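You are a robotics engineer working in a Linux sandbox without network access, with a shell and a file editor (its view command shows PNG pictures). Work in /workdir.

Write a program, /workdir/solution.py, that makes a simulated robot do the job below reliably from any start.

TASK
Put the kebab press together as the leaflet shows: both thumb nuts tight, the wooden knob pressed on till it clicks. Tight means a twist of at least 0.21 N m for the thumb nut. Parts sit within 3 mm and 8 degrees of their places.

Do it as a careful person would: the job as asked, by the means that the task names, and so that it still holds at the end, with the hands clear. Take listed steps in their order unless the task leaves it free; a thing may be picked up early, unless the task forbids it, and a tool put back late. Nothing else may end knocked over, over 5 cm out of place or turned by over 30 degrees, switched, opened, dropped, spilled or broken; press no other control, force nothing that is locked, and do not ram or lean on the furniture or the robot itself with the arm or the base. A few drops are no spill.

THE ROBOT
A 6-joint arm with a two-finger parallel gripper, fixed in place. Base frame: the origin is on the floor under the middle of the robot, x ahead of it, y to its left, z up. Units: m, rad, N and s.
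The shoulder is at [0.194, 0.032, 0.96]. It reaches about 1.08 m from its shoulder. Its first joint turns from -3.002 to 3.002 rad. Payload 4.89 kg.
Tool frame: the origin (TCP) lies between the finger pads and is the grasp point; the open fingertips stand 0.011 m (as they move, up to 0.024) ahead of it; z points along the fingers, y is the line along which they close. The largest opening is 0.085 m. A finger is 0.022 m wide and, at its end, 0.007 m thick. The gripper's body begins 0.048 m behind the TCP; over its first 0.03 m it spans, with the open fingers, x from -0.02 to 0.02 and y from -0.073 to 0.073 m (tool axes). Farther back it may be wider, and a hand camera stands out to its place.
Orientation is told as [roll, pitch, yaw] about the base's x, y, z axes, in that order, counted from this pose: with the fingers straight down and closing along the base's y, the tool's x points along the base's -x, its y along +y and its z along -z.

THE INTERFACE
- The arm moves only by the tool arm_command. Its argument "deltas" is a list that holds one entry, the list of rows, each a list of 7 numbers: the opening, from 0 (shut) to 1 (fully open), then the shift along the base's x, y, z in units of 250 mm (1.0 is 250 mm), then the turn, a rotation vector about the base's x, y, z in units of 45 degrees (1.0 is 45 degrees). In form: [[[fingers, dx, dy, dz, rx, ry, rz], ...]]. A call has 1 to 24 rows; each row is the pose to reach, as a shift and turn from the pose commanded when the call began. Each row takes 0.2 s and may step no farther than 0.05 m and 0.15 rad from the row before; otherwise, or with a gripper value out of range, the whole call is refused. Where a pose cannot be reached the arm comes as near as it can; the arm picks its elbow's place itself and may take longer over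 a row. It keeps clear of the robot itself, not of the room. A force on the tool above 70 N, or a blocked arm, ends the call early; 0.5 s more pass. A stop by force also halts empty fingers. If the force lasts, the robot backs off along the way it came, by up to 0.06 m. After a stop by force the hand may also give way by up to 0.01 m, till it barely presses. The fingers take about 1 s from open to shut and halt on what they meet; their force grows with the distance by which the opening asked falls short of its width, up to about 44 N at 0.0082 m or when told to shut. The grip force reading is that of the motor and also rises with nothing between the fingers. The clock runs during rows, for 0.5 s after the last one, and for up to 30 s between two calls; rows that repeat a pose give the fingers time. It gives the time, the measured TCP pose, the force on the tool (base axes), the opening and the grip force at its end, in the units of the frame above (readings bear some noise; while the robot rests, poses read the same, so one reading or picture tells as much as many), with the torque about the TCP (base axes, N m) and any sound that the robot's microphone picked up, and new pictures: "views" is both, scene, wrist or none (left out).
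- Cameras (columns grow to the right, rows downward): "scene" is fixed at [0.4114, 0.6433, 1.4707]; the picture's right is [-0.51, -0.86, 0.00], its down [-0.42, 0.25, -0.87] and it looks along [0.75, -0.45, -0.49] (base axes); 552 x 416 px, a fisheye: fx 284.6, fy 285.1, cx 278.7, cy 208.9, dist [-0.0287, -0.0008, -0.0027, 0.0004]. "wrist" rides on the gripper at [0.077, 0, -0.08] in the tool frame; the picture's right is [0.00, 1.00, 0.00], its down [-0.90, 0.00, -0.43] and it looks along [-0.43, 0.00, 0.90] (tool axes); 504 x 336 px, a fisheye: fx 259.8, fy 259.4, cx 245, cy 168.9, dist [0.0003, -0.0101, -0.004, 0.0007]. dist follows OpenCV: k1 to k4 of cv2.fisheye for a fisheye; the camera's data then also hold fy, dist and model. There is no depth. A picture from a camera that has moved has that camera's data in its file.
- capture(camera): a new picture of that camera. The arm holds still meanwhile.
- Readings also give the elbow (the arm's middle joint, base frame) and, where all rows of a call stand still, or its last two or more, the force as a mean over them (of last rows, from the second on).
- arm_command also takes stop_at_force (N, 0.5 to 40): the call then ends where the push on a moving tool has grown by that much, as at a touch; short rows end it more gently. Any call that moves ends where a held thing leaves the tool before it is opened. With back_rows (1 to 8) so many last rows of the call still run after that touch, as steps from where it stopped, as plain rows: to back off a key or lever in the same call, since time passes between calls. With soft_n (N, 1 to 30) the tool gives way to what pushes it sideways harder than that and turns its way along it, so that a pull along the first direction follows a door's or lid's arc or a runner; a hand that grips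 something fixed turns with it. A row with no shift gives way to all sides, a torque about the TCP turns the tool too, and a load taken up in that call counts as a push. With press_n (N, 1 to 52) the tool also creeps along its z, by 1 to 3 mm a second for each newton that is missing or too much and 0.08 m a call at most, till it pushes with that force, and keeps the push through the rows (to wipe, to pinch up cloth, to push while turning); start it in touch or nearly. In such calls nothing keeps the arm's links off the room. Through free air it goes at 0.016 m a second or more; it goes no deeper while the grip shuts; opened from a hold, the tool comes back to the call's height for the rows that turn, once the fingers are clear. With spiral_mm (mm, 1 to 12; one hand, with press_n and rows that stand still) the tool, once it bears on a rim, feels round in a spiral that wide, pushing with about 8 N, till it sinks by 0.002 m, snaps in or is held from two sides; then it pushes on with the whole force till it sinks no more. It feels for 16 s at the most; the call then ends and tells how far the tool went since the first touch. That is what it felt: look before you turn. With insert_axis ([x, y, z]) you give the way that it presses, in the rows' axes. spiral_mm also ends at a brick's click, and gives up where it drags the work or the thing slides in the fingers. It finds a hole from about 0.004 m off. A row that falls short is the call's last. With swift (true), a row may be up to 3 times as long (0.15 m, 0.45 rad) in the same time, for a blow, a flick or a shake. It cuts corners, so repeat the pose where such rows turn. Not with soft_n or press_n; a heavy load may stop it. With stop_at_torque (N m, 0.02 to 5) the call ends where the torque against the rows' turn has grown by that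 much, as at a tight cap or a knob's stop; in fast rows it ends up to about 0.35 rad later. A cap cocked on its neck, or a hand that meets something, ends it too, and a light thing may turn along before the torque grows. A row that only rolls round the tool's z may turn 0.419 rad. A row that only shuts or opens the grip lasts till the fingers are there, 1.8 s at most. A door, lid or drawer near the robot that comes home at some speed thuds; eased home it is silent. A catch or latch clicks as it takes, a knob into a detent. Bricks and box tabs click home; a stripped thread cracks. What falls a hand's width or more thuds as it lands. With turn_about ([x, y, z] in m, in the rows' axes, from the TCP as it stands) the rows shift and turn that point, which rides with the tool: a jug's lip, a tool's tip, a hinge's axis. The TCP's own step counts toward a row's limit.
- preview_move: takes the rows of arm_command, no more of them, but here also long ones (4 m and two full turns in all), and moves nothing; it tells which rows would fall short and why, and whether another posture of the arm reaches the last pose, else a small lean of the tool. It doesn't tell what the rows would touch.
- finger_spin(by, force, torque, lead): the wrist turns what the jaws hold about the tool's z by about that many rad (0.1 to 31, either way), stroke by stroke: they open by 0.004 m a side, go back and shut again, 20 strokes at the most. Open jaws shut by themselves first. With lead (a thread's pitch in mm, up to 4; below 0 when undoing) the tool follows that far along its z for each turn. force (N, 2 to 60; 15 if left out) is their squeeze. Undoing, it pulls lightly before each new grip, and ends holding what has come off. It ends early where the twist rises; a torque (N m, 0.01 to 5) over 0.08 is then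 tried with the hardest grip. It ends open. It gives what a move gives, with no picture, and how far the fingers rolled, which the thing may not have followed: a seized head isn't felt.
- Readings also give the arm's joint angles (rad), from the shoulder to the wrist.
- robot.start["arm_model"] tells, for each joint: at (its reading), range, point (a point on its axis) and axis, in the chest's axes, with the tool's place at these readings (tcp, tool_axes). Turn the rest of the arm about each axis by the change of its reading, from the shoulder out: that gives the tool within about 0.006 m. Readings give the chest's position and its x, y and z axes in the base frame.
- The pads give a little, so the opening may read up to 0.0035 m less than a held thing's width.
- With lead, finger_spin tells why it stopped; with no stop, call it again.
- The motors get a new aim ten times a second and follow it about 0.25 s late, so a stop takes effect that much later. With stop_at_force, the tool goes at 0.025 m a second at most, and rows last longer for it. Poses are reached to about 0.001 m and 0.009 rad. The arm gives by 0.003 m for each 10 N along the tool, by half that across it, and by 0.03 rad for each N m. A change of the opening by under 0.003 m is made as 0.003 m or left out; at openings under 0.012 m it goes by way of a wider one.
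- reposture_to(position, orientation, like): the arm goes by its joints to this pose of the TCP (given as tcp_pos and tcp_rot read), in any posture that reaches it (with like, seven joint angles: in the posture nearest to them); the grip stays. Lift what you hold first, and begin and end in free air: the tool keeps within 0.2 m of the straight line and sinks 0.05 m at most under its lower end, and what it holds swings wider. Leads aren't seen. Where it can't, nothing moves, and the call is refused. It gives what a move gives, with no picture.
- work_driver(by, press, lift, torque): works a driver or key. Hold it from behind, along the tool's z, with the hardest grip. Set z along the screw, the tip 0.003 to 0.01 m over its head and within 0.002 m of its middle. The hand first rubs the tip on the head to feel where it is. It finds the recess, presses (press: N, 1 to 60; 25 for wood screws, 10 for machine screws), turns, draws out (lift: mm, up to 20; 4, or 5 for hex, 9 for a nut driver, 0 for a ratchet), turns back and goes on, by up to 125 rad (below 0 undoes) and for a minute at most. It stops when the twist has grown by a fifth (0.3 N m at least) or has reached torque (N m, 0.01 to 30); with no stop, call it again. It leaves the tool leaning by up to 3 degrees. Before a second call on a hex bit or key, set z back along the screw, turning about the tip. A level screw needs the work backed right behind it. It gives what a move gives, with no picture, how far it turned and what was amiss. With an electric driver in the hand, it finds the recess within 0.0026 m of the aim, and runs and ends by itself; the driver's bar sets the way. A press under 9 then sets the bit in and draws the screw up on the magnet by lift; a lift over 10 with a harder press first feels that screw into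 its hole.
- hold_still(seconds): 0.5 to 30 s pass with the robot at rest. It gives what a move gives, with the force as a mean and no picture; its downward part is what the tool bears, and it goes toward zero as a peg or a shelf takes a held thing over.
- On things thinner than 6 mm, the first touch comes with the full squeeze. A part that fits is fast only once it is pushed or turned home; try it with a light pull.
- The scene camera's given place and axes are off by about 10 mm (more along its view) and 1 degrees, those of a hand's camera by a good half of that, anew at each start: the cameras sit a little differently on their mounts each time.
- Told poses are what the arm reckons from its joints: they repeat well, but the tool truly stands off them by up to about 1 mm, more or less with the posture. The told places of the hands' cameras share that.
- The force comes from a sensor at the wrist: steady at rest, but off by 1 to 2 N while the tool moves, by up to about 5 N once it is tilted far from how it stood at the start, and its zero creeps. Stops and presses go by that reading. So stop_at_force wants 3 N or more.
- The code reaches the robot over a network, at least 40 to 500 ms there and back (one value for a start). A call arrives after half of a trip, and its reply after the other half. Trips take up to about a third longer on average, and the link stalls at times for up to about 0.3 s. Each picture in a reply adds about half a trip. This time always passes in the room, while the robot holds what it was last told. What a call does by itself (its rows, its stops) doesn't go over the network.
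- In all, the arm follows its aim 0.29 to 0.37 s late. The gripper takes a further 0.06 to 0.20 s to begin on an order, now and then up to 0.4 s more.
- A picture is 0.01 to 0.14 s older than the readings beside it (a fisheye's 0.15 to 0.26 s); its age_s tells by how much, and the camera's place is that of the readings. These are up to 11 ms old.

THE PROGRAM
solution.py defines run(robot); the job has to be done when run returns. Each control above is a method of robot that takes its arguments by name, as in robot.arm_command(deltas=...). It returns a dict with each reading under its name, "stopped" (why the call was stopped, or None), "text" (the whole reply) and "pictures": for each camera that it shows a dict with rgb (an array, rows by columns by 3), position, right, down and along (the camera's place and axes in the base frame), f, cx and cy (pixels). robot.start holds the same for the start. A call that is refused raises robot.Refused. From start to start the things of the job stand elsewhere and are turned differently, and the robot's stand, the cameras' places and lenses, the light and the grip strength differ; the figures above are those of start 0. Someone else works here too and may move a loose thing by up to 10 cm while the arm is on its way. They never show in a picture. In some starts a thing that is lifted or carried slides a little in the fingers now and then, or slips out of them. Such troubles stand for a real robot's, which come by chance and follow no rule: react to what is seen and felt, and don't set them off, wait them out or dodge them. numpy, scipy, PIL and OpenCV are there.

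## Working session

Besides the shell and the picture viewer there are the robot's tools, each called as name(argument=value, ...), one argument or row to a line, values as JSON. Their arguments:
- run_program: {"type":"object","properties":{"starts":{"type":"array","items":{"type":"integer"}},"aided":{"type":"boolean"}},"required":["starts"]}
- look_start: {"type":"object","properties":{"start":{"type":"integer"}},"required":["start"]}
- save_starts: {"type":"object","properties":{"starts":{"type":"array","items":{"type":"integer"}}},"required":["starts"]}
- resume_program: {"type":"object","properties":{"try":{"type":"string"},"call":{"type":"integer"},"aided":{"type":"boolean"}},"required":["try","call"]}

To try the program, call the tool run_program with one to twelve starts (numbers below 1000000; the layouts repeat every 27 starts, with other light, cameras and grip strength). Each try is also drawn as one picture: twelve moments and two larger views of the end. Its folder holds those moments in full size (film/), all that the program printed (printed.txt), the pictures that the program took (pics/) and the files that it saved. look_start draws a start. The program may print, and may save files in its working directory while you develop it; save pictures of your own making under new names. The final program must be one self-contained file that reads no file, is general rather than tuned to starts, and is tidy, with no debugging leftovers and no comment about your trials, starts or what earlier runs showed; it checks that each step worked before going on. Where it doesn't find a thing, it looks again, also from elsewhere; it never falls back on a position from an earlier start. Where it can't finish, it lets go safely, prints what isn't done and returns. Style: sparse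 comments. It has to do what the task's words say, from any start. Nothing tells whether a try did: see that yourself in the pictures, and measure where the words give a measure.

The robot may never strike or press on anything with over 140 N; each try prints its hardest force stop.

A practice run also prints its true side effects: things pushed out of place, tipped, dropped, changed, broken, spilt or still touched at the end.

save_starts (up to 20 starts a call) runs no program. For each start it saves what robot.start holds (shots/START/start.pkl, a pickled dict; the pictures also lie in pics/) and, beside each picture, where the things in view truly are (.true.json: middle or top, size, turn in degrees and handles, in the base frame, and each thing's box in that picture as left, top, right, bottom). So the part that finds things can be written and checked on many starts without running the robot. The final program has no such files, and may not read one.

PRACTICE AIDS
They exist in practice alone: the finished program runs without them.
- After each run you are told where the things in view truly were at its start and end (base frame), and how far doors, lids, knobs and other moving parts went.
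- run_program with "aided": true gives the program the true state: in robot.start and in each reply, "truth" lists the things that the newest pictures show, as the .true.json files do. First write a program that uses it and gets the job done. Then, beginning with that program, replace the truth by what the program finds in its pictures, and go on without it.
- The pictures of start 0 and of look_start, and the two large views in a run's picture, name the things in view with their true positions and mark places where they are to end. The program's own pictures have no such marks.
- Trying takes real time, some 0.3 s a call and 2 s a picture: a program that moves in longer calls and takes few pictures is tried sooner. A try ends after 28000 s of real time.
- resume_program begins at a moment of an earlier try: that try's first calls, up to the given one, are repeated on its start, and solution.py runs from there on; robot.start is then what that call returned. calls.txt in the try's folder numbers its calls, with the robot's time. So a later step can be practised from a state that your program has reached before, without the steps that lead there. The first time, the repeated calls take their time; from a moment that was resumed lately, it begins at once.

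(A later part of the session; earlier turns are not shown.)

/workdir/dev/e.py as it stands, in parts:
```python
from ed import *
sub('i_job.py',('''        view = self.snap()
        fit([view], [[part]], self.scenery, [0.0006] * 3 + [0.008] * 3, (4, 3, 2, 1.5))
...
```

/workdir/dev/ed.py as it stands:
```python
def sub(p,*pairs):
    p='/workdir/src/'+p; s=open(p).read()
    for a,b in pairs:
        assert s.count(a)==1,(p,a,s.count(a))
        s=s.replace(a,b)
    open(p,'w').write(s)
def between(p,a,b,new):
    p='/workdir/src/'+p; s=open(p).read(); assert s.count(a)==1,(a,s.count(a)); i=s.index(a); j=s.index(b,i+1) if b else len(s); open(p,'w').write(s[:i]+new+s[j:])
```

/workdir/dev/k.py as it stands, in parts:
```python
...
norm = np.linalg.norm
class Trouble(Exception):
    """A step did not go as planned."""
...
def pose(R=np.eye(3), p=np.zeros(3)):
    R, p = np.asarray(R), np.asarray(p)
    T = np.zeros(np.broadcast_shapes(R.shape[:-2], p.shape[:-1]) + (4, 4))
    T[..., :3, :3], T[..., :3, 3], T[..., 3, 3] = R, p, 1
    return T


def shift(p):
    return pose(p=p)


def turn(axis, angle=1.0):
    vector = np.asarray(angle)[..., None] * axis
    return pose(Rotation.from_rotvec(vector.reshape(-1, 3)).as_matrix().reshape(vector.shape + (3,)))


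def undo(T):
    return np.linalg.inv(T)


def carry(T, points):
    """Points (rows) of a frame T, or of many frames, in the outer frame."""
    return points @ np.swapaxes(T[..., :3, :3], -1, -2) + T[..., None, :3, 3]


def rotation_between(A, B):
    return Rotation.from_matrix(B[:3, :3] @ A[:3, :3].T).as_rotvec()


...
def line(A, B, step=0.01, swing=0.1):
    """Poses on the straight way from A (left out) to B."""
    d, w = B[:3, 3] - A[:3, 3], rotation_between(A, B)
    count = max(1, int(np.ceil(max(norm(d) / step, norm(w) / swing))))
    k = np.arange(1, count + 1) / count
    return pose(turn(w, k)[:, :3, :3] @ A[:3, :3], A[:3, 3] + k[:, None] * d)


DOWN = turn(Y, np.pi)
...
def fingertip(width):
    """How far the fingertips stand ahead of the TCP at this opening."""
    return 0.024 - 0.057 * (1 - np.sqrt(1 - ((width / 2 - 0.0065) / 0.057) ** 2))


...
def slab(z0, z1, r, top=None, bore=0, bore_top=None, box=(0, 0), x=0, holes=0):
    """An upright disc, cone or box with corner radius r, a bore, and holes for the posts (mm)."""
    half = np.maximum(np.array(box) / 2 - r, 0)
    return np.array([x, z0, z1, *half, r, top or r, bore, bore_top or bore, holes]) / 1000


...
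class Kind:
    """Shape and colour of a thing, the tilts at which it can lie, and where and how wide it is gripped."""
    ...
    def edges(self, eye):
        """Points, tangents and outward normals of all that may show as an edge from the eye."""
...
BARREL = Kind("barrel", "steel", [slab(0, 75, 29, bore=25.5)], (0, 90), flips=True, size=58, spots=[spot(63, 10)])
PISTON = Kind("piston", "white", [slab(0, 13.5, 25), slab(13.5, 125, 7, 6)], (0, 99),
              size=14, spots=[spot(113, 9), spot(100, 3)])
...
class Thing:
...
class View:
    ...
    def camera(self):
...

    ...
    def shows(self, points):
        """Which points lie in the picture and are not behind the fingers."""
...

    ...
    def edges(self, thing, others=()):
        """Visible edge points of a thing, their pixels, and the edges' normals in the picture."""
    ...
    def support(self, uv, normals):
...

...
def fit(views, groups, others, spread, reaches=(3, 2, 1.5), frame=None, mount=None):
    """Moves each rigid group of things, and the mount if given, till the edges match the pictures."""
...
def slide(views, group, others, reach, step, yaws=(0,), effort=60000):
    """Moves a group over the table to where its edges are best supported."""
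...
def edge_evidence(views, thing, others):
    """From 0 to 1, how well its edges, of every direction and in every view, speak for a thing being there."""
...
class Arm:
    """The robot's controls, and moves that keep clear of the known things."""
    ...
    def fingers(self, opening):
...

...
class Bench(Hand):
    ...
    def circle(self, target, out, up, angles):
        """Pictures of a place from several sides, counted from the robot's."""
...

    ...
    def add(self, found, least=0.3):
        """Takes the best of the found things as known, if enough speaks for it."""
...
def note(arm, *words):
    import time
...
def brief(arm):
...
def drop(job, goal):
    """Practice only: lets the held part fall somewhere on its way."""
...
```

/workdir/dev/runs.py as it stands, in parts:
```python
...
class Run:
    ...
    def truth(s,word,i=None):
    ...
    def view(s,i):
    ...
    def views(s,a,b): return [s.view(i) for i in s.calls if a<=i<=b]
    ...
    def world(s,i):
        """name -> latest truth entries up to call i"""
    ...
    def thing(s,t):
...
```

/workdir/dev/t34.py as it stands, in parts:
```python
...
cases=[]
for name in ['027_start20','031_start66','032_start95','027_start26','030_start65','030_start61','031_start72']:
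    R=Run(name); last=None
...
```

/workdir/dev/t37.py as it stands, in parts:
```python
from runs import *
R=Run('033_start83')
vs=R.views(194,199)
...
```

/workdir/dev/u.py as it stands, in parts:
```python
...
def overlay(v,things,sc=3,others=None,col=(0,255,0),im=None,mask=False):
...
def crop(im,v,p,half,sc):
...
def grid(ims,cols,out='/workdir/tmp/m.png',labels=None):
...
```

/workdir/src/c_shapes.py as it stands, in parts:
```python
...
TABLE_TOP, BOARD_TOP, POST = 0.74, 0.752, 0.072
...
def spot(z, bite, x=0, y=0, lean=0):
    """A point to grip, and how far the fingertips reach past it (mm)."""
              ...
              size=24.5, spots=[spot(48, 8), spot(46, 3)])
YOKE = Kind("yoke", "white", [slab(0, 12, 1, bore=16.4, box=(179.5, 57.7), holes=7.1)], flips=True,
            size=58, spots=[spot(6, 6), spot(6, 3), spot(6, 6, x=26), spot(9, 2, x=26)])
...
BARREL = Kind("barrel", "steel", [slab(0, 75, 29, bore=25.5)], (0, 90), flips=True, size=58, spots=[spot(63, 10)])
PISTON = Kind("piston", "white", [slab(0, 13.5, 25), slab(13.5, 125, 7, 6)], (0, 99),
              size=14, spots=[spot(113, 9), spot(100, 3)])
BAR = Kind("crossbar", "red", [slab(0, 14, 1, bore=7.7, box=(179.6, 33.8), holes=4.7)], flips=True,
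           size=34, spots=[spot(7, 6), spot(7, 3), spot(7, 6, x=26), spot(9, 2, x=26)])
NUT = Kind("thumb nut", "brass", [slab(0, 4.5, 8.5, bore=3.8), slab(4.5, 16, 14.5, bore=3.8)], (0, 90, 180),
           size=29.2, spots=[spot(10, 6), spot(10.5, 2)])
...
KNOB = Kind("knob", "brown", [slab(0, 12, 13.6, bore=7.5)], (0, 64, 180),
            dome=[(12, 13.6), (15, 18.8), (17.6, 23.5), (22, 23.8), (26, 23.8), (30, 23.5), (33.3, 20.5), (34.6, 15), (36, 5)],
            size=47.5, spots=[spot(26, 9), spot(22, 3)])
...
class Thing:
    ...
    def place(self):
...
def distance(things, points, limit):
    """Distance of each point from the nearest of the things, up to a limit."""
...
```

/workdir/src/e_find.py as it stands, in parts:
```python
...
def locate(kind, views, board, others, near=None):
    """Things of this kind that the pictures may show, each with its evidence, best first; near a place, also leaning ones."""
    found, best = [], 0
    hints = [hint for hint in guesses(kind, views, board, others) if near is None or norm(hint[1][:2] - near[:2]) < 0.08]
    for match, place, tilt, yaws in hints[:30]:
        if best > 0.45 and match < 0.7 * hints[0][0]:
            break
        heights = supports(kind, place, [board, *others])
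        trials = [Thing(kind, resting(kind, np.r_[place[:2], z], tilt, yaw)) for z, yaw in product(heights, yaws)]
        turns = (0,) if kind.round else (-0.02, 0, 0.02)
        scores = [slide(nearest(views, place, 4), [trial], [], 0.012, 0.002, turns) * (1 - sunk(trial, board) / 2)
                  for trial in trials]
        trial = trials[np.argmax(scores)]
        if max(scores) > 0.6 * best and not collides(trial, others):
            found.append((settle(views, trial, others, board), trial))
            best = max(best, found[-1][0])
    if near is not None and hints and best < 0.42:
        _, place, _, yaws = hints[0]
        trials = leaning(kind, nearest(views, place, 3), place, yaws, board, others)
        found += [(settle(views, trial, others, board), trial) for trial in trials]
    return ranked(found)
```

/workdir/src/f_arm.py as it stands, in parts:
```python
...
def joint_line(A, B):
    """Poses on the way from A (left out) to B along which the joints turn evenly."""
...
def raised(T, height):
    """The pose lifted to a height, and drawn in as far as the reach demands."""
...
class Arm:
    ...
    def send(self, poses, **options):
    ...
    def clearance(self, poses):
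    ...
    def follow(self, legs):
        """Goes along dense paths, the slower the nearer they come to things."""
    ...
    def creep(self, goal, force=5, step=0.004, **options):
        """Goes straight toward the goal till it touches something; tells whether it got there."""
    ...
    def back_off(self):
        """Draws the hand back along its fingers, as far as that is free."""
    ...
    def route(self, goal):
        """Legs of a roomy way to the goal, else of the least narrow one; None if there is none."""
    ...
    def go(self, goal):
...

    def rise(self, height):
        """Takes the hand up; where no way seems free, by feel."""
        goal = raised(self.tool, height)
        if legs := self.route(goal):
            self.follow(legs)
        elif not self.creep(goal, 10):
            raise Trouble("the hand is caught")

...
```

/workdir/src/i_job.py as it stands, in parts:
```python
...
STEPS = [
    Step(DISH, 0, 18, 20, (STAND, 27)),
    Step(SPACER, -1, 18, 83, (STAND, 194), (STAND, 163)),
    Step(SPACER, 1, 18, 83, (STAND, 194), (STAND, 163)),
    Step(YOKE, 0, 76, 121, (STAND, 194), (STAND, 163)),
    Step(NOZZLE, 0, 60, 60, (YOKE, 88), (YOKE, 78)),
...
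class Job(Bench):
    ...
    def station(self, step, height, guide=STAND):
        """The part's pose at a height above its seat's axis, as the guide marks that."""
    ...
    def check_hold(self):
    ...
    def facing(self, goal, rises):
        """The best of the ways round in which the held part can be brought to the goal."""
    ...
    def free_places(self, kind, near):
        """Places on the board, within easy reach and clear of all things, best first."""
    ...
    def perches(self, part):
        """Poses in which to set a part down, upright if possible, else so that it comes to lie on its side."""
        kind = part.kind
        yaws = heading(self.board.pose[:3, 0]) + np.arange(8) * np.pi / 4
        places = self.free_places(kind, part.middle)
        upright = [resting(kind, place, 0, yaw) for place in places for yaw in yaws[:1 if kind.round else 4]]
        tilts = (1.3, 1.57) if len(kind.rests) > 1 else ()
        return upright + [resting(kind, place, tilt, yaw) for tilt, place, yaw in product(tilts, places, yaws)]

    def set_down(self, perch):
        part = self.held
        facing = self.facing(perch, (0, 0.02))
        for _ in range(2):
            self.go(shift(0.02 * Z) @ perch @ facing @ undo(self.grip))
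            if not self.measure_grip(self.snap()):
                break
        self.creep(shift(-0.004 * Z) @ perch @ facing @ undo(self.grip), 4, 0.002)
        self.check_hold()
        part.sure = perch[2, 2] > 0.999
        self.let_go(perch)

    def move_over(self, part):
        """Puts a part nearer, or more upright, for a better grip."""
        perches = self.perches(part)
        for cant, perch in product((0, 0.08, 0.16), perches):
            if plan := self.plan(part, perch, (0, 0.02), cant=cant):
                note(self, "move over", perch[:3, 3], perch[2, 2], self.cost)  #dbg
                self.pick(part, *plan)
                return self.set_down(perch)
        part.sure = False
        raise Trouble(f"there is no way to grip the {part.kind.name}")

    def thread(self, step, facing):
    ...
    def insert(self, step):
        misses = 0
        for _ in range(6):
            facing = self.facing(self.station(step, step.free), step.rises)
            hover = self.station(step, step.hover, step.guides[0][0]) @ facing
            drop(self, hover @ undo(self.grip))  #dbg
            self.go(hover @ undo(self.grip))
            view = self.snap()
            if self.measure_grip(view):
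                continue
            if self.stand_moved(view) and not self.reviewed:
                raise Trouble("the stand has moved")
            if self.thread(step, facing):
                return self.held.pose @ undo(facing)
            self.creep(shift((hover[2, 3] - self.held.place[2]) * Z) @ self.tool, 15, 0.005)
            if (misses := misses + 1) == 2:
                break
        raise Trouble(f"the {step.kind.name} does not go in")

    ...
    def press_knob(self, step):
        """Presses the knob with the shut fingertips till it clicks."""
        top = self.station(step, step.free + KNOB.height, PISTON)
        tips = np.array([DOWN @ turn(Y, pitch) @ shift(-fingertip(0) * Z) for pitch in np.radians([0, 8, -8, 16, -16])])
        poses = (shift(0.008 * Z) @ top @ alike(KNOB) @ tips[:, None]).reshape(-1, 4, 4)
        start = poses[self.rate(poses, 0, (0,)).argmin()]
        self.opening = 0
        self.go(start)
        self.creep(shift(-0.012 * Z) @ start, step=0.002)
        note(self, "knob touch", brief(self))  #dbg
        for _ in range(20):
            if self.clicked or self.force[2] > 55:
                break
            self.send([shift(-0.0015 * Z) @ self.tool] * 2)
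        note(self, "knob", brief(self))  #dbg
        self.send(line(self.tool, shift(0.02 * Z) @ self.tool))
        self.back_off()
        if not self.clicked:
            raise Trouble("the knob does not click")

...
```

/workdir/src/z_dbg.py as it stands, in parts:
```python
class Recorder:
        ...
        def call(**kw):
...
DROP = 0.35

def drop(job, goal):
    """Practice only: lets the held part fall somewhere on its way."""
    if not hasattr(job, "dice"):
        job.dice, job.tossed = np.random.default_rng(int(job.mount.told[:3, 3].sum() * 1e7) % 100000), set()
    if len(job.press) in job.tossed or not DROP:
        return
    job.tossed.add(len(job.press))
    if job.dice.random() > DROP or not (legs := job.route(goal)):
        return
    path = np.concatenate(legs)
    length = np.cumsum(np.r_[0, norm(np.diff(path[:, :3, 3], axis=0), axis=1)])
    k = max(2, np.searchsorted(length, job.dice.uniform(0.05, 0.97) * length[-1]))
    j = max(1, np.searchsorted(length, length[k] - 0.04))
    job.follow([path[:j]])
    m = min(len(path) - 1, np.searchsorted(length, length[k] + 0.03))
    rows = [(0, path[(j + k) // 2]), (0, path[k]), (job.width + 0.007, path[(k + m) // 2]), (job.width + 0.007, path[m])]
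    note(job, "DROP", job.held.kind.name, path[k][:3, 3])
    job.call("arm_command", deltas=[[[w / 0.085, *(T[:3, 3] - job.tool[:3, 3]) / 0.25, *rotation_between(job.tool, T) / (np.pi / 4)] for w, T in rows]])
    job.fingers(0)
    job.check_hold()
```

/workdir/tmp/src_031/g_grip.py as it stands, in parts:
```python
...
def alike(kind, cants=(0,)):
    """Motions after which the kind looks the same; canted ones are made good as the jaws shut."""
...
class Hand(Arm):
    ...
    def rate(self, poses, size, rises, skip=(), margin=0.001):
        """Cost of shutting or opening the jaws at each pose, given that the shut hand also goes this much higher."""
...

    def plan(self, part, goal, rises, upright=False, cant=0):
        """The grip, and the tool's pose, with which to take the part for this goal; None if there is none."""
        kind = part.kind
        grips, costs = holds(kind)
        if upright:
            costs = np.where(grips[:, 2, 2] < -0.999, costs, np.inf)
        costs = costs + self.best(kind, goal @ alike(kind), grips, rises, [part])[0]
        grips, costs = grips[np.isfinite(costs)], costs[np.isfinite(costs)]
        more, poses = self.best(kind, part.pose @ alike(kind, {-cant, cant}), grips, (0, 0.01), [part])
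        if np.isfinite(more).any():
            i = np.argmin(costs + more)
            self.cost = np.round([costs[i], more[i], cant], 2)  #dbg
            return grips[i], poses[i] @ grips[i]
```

```bash
cd /workdir/dev && export OMP_NUM_THREADS=1 OPENBLAS_NUM_THREADS=1 && python3 - <<'E'
from ed import *
sub('e_find.py',('turns = (0,) if kind.round else (-0.02, 0, 0.02)','turns = (-0.02, 0, 0.02) if not kind.round else (0,) if np.sin(tilt) < 0.1 else (-0.1, -0.05, 0, 0.05, 0.1)'))
E
cat > t39.py <<'E'
from runs import *
R=Run('033_start83')
p=np.array([0.515,-0.403,0.769])
cases=[]
for a,b in ((194,199),(480,486),(802,808),(159,183)):
    vs=[v for v in R.views(a,b) if v.shows(p)]
    t0=time.time(); f=locate(PISTON,vs,R.board,[],p)
    print(len(vs),[(round(s,2),t.middle,round(np.degrees(np.arccos(t.pose[2,2])))) for s,t in f[:2]],round(time.time()-t0))
    if a>190: cases.append((vs,f[0][1].pose,[]))
for name in ('033_start83','031_start72','031_start75','030_start60'):
    R=Run(name); i=[int(l[1:].split()[0]) for l in R.notes if 'confirm' in l and 'piston' in l][0]
    t=R.thing(R.truth('piston',i)[0]); vs=[v for v in R.views(1,21)+[R.view(i)] if v.shows(t.middle) and norm(v.camera[:3,3]-t.middle)<.4]
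    slide(vs,[t],[],.003,.001); cases.append((vs,t.pose,[]))
def make(p):
    h,R,r0,r1,top=p
    return Kind("piston","white",[slab(0,h,R),slab(h,top,r0,r1)],(0,99))
def score(p,show=False):
    k=make(p); out=[]
    for vs,T,_ in cases:
        t=Thing(k,T); fit(vs,[[t]],[],[.003]*3+[.05]*3 if T[2,2]<.9 else [.003,.003,0,0,0,0],(3,2,1.5)); out.append(edge_evidence(vs,t,[]))
    if show: print(p,np.round(out,2),np.mean(out).round(3),flush=True)
    return np.mean(out)
p=np.array([13.5,25,7,6,125.]); best=score(p,True)
for step in (1,.5,.25):
    for j in range(5):
        for s in (-1,1):
            while True:
                q=p.copy(); q[j]+=s*step*(.5 if j in(1,2,3) else 1); v=score(q)
                if v>best+.0005: p,best=q,v
                else: break
    score(p,True)
k=make(p); vs,T,_=cases[0]; t=Thing(k,T); fit(vs,[[t]],[],[.003]*3+[.05]*3,(3,2,1.5)); ims=[]
for v in vs:
    im=overlay(v,[],3.2); P,uv,n=v.edges(t,[]); s=v.support(uv,n)
    for q,w in zip(uv,s): cv2.circle(im,tuple(np.rint((q+.5)*3.2-.5).astype(int)),1,(0,255,0) if w>.25 else (0,0,255),-1)
    ims.append(crop(im,v,t.middle,80,3.2))
grid(ims,3)
E
timeout 570 python3 t39.py | sed 's/np.float[0-9]*//g'
```

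```text
3 [((0.3), array([ 0.5146, -0.4014,  0.769 ]), 99), ((0.16), array([ 0.5387, -0.4475,  0.8117]), 11)] 4
3 [((0.3), array([ 0.5149, -0.4017,  0.769 ]), 99), ((0.17), array([ 0.5389, -0.4438,  0.8085]), 9)] 4
3 [((0.3), array([ 0.5148, -0.4013,  0.769 ]), 99), ((0.16), array([ 0.54  , -0.4481,  0.8084]), 12)] 4
7 [((0.27), array([ 0.5153, -0.4013,  0.769 ]), 99), ((0.17), array([ 0.5352, -0.4421,  0.8145]), 0)] 4
[ 13.5  25.    7.    6.  125. ] [0.34 0.35 0.34 0.5  0.45 0.51 0.52] 0.431
[ 15.5  24.5   6.5   6.  125. ] [0.38 0.38 0.39 0.52 0.47 0.51 0.52] 0.454
[ 15.    24.75   6.25   6.   125.  ] [0.39 0.39 0.4  0.52 0.47 0.52 0.53] 0.459
[ 15.    24.75   6.25   6.   125.  ] [0.39 0.39 0.4  0.52 0.47 0.52 0.53] 0.459
```

View /workdir/tmp/m.png

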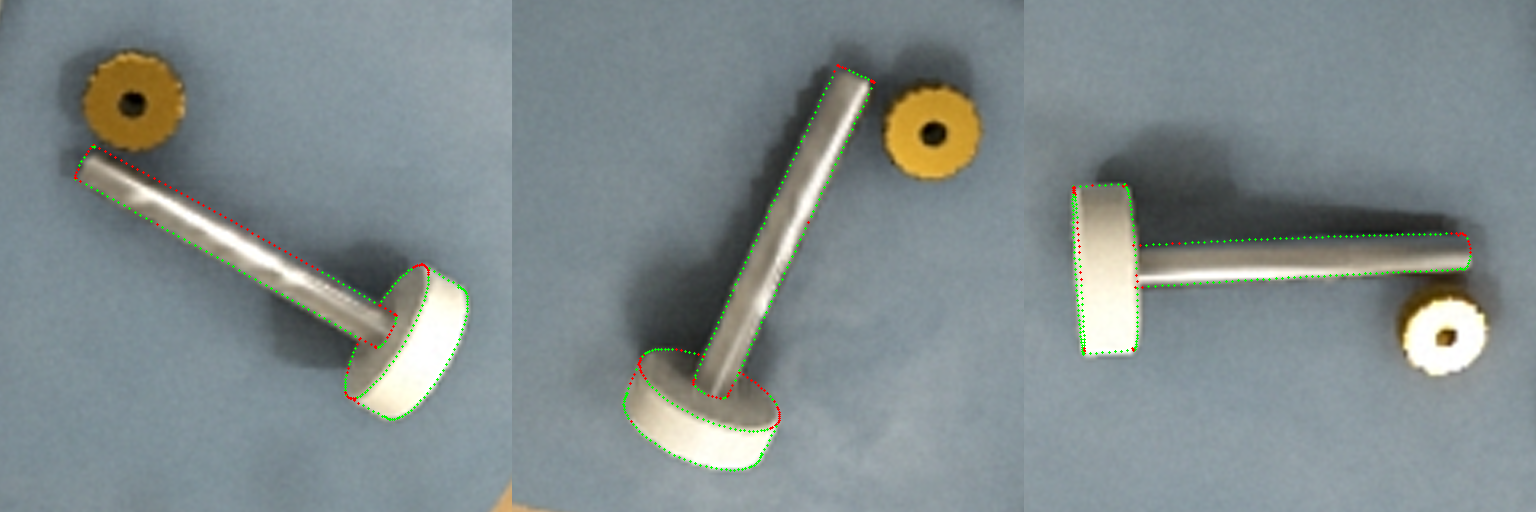

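```bash
cd /workdir/dev && export OMP_NUM_THREADS=1 OPENBLAS_NUM_THREADS=1 && cat > t40.py <<'E'
from runs import *
import itertools
kinds=[Kind("piston","white",[slab(0,h,R),slab(h,125,a,b)],(0,99)) for h,R,a,b in ((13.5,25,7,6),(15,24.8,6.4,6),(15,24.8,6.7,6))]
res=[]
for d in sorted(glob.glob('/workdir/runs/03[012]_start*')):
    if d.endswith('031_start68'): continue
    R=Run(os.path.basename(d)); N=R.notes
    j=[i for i,l in enumerate(N) if 'confirm' in l and 'piston' in l and ' 0.914' in l and 'seated' in N[i+1]+N[min(i+4,len(N)-1)]]
    if not j: continue
    i=int(N[j[0]][1:].split()[0]); v=R.view(i); W=[R.thing(t) for t in R.world(i)]; p=[t for t in W if t and t.kind is PISTON][0]
    b=[t for t in W if t and t.kind is BARREL][0]; out=[]
    for k in kinds:
        t=Thing(k,p.pose); slide([v],[t],[b],.004,.001); fit([v],[[t]],[b],[.002,.002,0,0,0,.02]); out.append(edge_evidence([v],t,[b]))
    res.append(out)
res=np.array(res); print(len(res),res.mean(0),res.min(0))
E
timeout 570 python3 t40.py
```

```text
22 [0.4124 0.3729 0.4061] [0.335  0.2659 0.3557]
```

```bash
cd /workdir/dev && export OMP_NUM_THREADS=1 OPENBLAS_NUM_THREADS=1 && python3 - <<'E'
from ed import *
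sub('c_shapes.py',('''[slab(0, 13.5, 25), slab(13.5, 125, 7, 6)], (0, 99),
              size=14, spots=[spot(113, 9), spot(100, 3)])''','''[slab(0, 15, 24.8), slab(15, 125, 6.5, 6)], (0, 99),
              size=14, spots=[spot(113, 9), spot(100, 3), spot(80, 5), spot(55, 6)])'''),
('holes=7.1)], flips=True','holes=7.1)], (0, 90), flips=True'),('holes=4.7)], flips=True','holes=4.7)], (0, 90), flips=True'))
sub('g_grip.py',('''    def plan(self''','''    def fingertips(self, place):
        """Tool poses, turned and leaning every way, that put the shut fingertips at this place."""
        tips = DOWN @ turn(Y, np.radians([0, 8, -8, 16, -16, 32, -32])) @ shift(-fingertip(0) * Z)
        return (shift(place) @ turn(Z, np.arange(24) * np.pi / 12) @ tips[:, None]).reshape(-1, 4, 4)

    def plan(self'''))
sub('f_arm.py',('''    def rise(self''','''    def bring(self, goal):
        """Takes the held thing to the goal, low for as much of the way as there is room."""
        stop, least = None, norm((goal - self.tool)[:2, 3]) - 0.04
        for height in self.tool[2, 3] + np.arange(0.04, 0.17, 0.03):
            path = joint_line(raised(self.tool, height), shift((height - goal[2, 3]) * Z) @ goal)[::2]
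            columns = shift(np.arange(0, max(goal[2, 3] - height, 0.01), 0.04)[:, None, None] * Z) @ path
            free = np.r_[self.clearance(columns).min(0) > 0.03, False].argmin()
            if free and (cost := norm((goal - path[free - 1])[:2, 3]) + 0.6 * (height - self.tool[2, 3])) < least:
                stop, least = path[free - 1], cost
        if stop is not None and (legs := self.route(stop)):
            self.follow(legs)
        self.go(goal)

    def rise(self'''))
sub('i_job.py',('tilts = (1.3, 1.57) if len(kind.rests) > 1 else ()','tilts = (1.3, 1.57) if kind.round and len(kind.rests) > 1 else ()'),
('''        part.sure = False
        raise Trouble(f"there is no way to grip the {part.kind.name}")
''','''        self.drag(part)

    def drag(self, part):
        """Drags a part that offers no grip into the open, or off its edge, with the fingertips on its top."""
        part.sure, body = False, carry(part.pose, part.kind.body)
        crest = body[body[:, 2] > body[:, 2].max() - 0.001]
        top = crest[norm(crest - crest.mean(0), axis=1).argmin()]
        ways = 0.035 * turn(Z, np.arange(24) * np.pi / 12)[:, :3, 0]
        shifted = body + 0.003 * Z + np.linspace(0.25, 1, 4)[:, None, None, None] * ways[:, None]
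        room = distance([thing for thing in self.scenery if thing is not part], shifted, 0.02).min(2)
        target = (self.free_places(part.kind, top) or [self.board.place])[0]
        merits = room.mean(0) - 0.1 * norm(top + ways - target, axis=1) - 2 * np.ptp(body @ ways.T, axis=0)
        poses = self.fingertips(top + 0.004 * Z)
        for way in ways[np.argsort(-merits)][:12]:
            costs = sum(self.rate(shift(k * way) @ poses, 0, (), [part]) for k in (0, 0.5, 1))
            if np.isfinite(costs.min()):
                break
        else:
            raise Trouble(f"there is no way to get at the {part.kind.name}")
        start = poses[costs.argmin()]
        self.opening = 0
        self.go(start @ shift(-0.015 * Z))
        if not self.creep(shift(-0.01 * Z) @ start, 4, 0.002):
            self.creep(shift(way - 0.002 * Z) @ self.tool, 20)
        note(self, "dragged part", way, brief(self))  #dbg
        self.send(line(self.tool, shift(0.01 * Z) @ self.tool))
        self.back_off()
'''),
('''        top = self.station(step, step.free + KNOB.height, PISTON)
        tips = np.array([DOWN @ turn(Y, pitch) @ shift(-fingertip(0) * Z) for pitch in np.radians([0, 8, -8, 16, -16])])
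        poses = (shift(0.008 * Z) @ top @ alike(KNOB) @ tips[:, None]).reshape(-1, 4, 4)
''','''        poses = self.fingertips(self.station(step, step.free + KNOB.height + 0.008, PISTON)[:3, 3])
'''),
('''            drop(self, hover @ undo(self.grip))  #dbg
            self.go(hover @ undo(self.grip))
''','''            self.bring(hover @ undo(self.grip))
'''),
('''            self.go(shift(0.02 * Z) @ perch @ facing @ undo(self.grip))
''','''            self.go(shift(0.02 * Z) @ perch @ facing @ undo(self.grip))
'''))
E
grep -n "def station" -A6 ../src/i_job.py
```

```text
34:    def station(self, step, height, guide=STAND):
35-        """The part's pose at a height above its seat's axis, as the guide marks that."""
36-        thing = next(thing for thing in self.press if thing.kind is guide)
37-        on_axis = carry(thing.pose, np.array([[step.x, 0, min(BOARD_TOP + height - thing.place[2], guide.height)]]))[0]
38-        return pose(self.press[0].pose[:3, :3], np.r_[on_axis[:2], BOARD_TOP + height])
39-
40-    def stand_moved(self, view):
```

```bash
cd /workdir/dev && export OMP_NUM_THREADS=1 OPENBLAS_NUM_THREADS=1 && python3 - <<'E'
from ed import *
sub('c_shapes.py',('slab(15, 125, 6.5, 6)','slab(15, 125, 6.7, 6)'))
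sub('i_job.py',('''        merits = room.mean(0) - 0.1 * norm(top + ways - target, axis=1) - 2 * np.ptp(body @ ways.T, axis=0)
''','''        merits = room.mean(0) - 0.1 * norm(top + ways - target, axis=1)
        if not part.kind.round:
            merits += abs(ways @ part.pose[:3, 2])
'''))
between('z_dbg.py','def drop(job, goal)',None,'''def _bring(job, goal, bring=Arm.bring):
    """Practice only: lets the held part fall somewhere on its way."""
    if not hasattr(job, "dice"):
        job.dice, job.tossed = np.random.default_rng(int(job.mount.told[:3, 3].sum() * 1e7) % 100000), set()
    first = len(job.press) not in job.tossed
    job.tossed.add(len(job.press))
    if not first or not DROP or job.dice.random() > DROP:
        return bring(job, goal)
    d = (goal - job.tool)[:3, 3]
    left = [job.dice.uniform(0.05, 0.97) * (norm(d[:2]) + abs(d[2]))]

    def send(poses, **options):
        run = np.cumsum(norm(np.diff(np.array([job.tool, *poses])[:, :3, 3], axis=0), axis=1))
        if run[-1] < left[0]:
            left[0] -= run[-1]
            return Arm.send(job, poses, **options)
        del job.send
        k = int(np.searchsorted(run, left[0]))
        note(job, "DROP", job.held.kind.name, poses[k][:3, 3])
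        rows = [(0 if i < k - 1 else job.width + 0.007, T) for i, T in enumerate(poses[:k + 2])]
        job.call("arm_command", deltas=[[[w / 0.085, *(T[:3, 3] - job.tool[:3, 3]) / 0.25, *rotation_between(job.tool, T) / (np.pi / 4)] for w, T in rows]])
        job.fingers(0)
        job.check_hold()
        return job.reply

    job.send = send
    try:
        bring(job, goal)
    finally:
        job.__dict__.pop("send", None)


Arm.bring = _bring
''')
E
cat > t41.py <<'E'
"""carry paths offline: mean height of the part and least room"""
from world import *
def sim(h):
    h.path=[]
    def follow(legs):
        p=np.concatenate(legs); h.path.append((p,h.clearance(p))); h.tool=p[-1]; h.held.pose=h.tool@h.grip
    h.follow=follow
for s in (0,2,14,20,7):
  row=[]
  for n,st in enumerate(STEPS):
    try: h=world(s,n); part=min([t for t in h.loose if t.kind is st.kind],key=lambda t:norm(t.place-h.station(st,st.free)[:3,3]))
    except ValueError: continue
    pl=h.plan(part,h.station(st,st.free),st.rises,upright=st.kind is NUT)
    if not pl: continue
    h.things.remove(part); h.held=part; h.grip=undo(pl[0]); h.width=part.kind.size; h.opening=0; sim(h); out=[]
    path=shift(np.arange(0.025,0.22,0.005)[:,None]*Z)@pl[1]; free=distance(h.things,carry(path@h.grip,part.kind.body),.01).min(1)>.004
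    for f in (h.go,lambda g:K.Arm.__dict__['bring'].__defaults__[0](h,g)):
        h.tool=path[free.argmax()]; h.path=[]; fc=h.facing(h.station(st,st.free),st.rises); t0=time.time()
        f(h.station(st,st.hover)@fc@undo(h.grip))
        P=np.concatenate([p for p,_ in h.path]); ds=norm(np.diff(P[:,:3,3],axis=0),axis=1); z=carry(P@h.grip,part.kind.body)[...,2].min(1)[1:]-BOARD_TOP
        out.append('%d/%d'%(100*ds.sum(),100*(z@ds)/ds.sum()))
    row.append('%s %s>%s %.0fs'%(st.kind.name[:4],*out,time.time()-t0))
  print(s,' | '.join(row),flush=True)
E
timeout 570 python3 t41.py
```

```text
0 dish 21/6>19/6 0s | spac 33/16>28/12 0s | spac 42/15>40/13 1s | yoke 51/20>51/20 0s | nozz 50/17>50/17 0s | barr 52/18>52/18 1s | pist 51/19>48/16 1s | cros 57/23>57/23 1s | thum 32/15>32/15 1s | coll 34/17>34/17 0s | knob 54/19>51/14 1s
2 dish 63/17>60/14 1s | spac 54/21>54/21 1s | spac 32/15>32/15 0s | yoke 50/20>47/16 1s | nozz 31/9>35/11 1s | barr 56/18>53/17 0s | pist 49/16>46/10 0s | cros 47/20>40/16 1s | thum 40/16>45/14 1s | thum 50/17>56/13 1s | coll 65/20>62/11 1s | knob 64/20>69/13 1s
14 dish 58/16>56/13 1s | spac 26/14>26/14 0s | spac 75/22>69/16 1s | yoke 51/20>49/18 0s | nozz 50/17>50/17 0s | barr 56/19>50/16 1s | pist 46/18>46/18 1s | cros 57/23>57/23 1s | thum 69/23>66/21 1s | thum 33/14>40/15 1s | coll 44/19>38/16 1s | knob 64/20>60/13 1s
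20 dish 68/18>65/15 1s | spac 33/16>30/12 0s | spac 44/15>52/11 1s | yoke 51/20>48/15 0s | nozz 54/17>51/15 1s | barr 33/12>28/10 1s | pist 49/16>40/12 0s | cros 49/20>45/14 1s | thum 37/18>37/18 0s | thum 54/17>57/14 1s | coll 56/19>58/12 1s
7 dish 58/16>55/13 0s | spac 26/14>26/14 0s | spac 37/16>36/14 0s | yoke 51/20>49/18 0s | nozz 50/17>47/15 0s | barr 55/18>55/18 1s | pist 32/15>32/15 1s | cros 57/23>57/23 0s | thum 37/15>43/15 0s | coll 55/20>52/14 1s | knob 60/20>49/15 1s
```

```bash
cd /workdir; ls; wc -l src/*.py; cat dev/build.py; cat src/z_dbg.py
```

```text
dev
pics
runs
shots
solution.py
src
start0
tmp
   77 src/a_head.py
   83 src/b_kin.py
  173 src/c_shapes.py
  251 src/d_view.py
  168 src/e_find.py
  180 src/f_arm.py
   67 src/g_grip.py
  195 src/h_job.py
  491 src/i_job.py
  100 src/z_dbg.py
 1785 total
import glob,sys,re
def source(debug=True,files=None):
    out=''
    for f in sorted(files or glob.glob('/workdir/src/*.py')):
        if not debug and f.endswith('_dbg.py'): continue
        t=open(f).read()
        if not debug: t=''.join(l for l in t.splitlines(True) if '#dbg' not in l)
        out+=t
    return out
if __name__=='__main__':
    final='final' in sys.argv
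    extra=''.join(open(a).read() for a in sys.argv[1:] if a.endswith('.py'))
    open('/workdir/solution.py','w').write(source(not final)+extra)
    open('/workdir/dev/k.py','w').write(source(True))
    print('built','final' if final else 'debug',len(source(not final).splitlines()),'lines')


class Recorder:
    def __init__(self, robot):
        self.inner, self.start, self.Refused, self.log = robot, robot.start, robot.Refused, []
        self.notes = []
        self.log.append(("start", {}, self.strip(robot.start)))

    def strip(self, reply):
        return {**reply, "pictures": {c: {k: v for k, v in p.items() if k != "rgb"} for c, p in (reply.get("pictures") or {}).items()}}

    def __getattr__(self, name):
        def call(**kw):
            try:
                reply = getattr(self.inner, name)(**kw)
            except self.Refused as e:
                self.log.append((name, kw, str(e)))
                raise
            self.log.append((name, kw, self.strip(reply)))
            return reply
        return call

    def save(self):
        import json
        if type(self.inner).__name__ != "Replay":
            with open("log.json", "w") as f:
                json.dump(self.log, f, default=lambda o: o.tolist())
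            with open("notes.txt", "w") as f:
                f.write("\n".join(self.notes) + "\n")


def note(arm, *words):
    import time
    np.set_printoptions(precision=4, suppress=True, linewidth=200)
    arm.robot.notes.append(" ".join(map(str, ["[%d %.0fs]" % (len(arm.robot.log) - 1, arm.reply.get("clock", 0)), *words])))
    if type(arm.robot.inner).__name__ == "Replay":
        print(arm.robot.notes[-1])


def brief(arm):
    r = arm.reply
    heard = [l for l in r["text"].split("\n") if "heard" in l]
    return "F%s M%s w%.4f %s %s" % (r["force"], r["moment"], r["width"], (r["stopped"] or "")[:170].replace("the force on the tool changed by as much as was asked; the commanded pose now lies on the row's line, as far along as the tool got", "touch"), " ".join(heard))


def offset(frame, A, B):
    D = undo(frame) @ B @ undo(A) @ frame
    return np.round(np.r_[D[:3, 3], Rotation.from_matrix(D[:3, :3]).as_rotvec()] * 1000, 1)


def mount_error(arm):
    return offset(arm.mount.told, arm.mount.told, arm.mount.true)


def describe(arm, thing):
    text = "%s %s t%.0f" % (thing.kind.name, np.round(thing.middle, 4), np.degrees(np.arccos(np.clip(thing.pose[2, 2], -1, 1))))
    truth = arm.reply.get("truth") or []
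    same = [t for t in (truth.get("things", []) if isinstance(truth, dict) else truth) if thing.kind.name in t["name"] and "holder" not in t["name"]]
    if same:
        t = min(same, key=lambda t: norm(thing.middle - t["centre"]))
        text += " err%s tt%s" % (np.round((thing.middle - t["centre"]) * 1000, 1), t["tilt"])
    return text


DROP = 0.35


def _bring(job, goal, bring=Arm.bring):
    """Practice only: lets the held part fall somewhere on its way."""
    if not hasattr(job, "dice"):
        job.dice, job.tossed = np.random.default_rng(int(job.mount.told[:3, 3].sum() * 1e7) % 100000), set()
    first = len(job.press) not in job.tossed
    job.tossed.add(len(job.press))
    if not first or not DROP or job.dice.random() > DROP:
        return bring(job, goal)
    d = (goal - job.tool)[:3, 3]
    left = [job.dice.uniform(0.05, 0.97) * (norm(d[:2]) + abs(d[2]))]

    def send(poses, **options):
        run = np.cumsum(norm(np.diff(np.array([job.tool, *poses])[:, :3, 3], axis=0), axis=1))
        if run[-1] < left[0]:
            left[0] -= run[-1]
            return Arm.send(job, poses, **options)
        del job.send
        k = int(np.searchsorted(run, left[0]))
        note(job, "DROP", job.held.kind.name, poses[k][:3, 3])
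        rows = [(0 if i < k - 1 else job.width + 0.007, T) for i, T in enumerate(poses[:k + 2])]
        job.call("arm_command", deltas=[[[w / 0.085, *(T[:3, 3] - job.tool[:3, 3]) / 0.25, *rotation_between(job.tool, T) / (np.pi / 4)] for w, T in rows]])
        job.fingers(0)
        job.check_hold()
        return job.reply

    job.send = send
    try:
        bring(job, goal)
    finally:
        job.__dict__.pop("send", None)


Arm.bring = _bring
```

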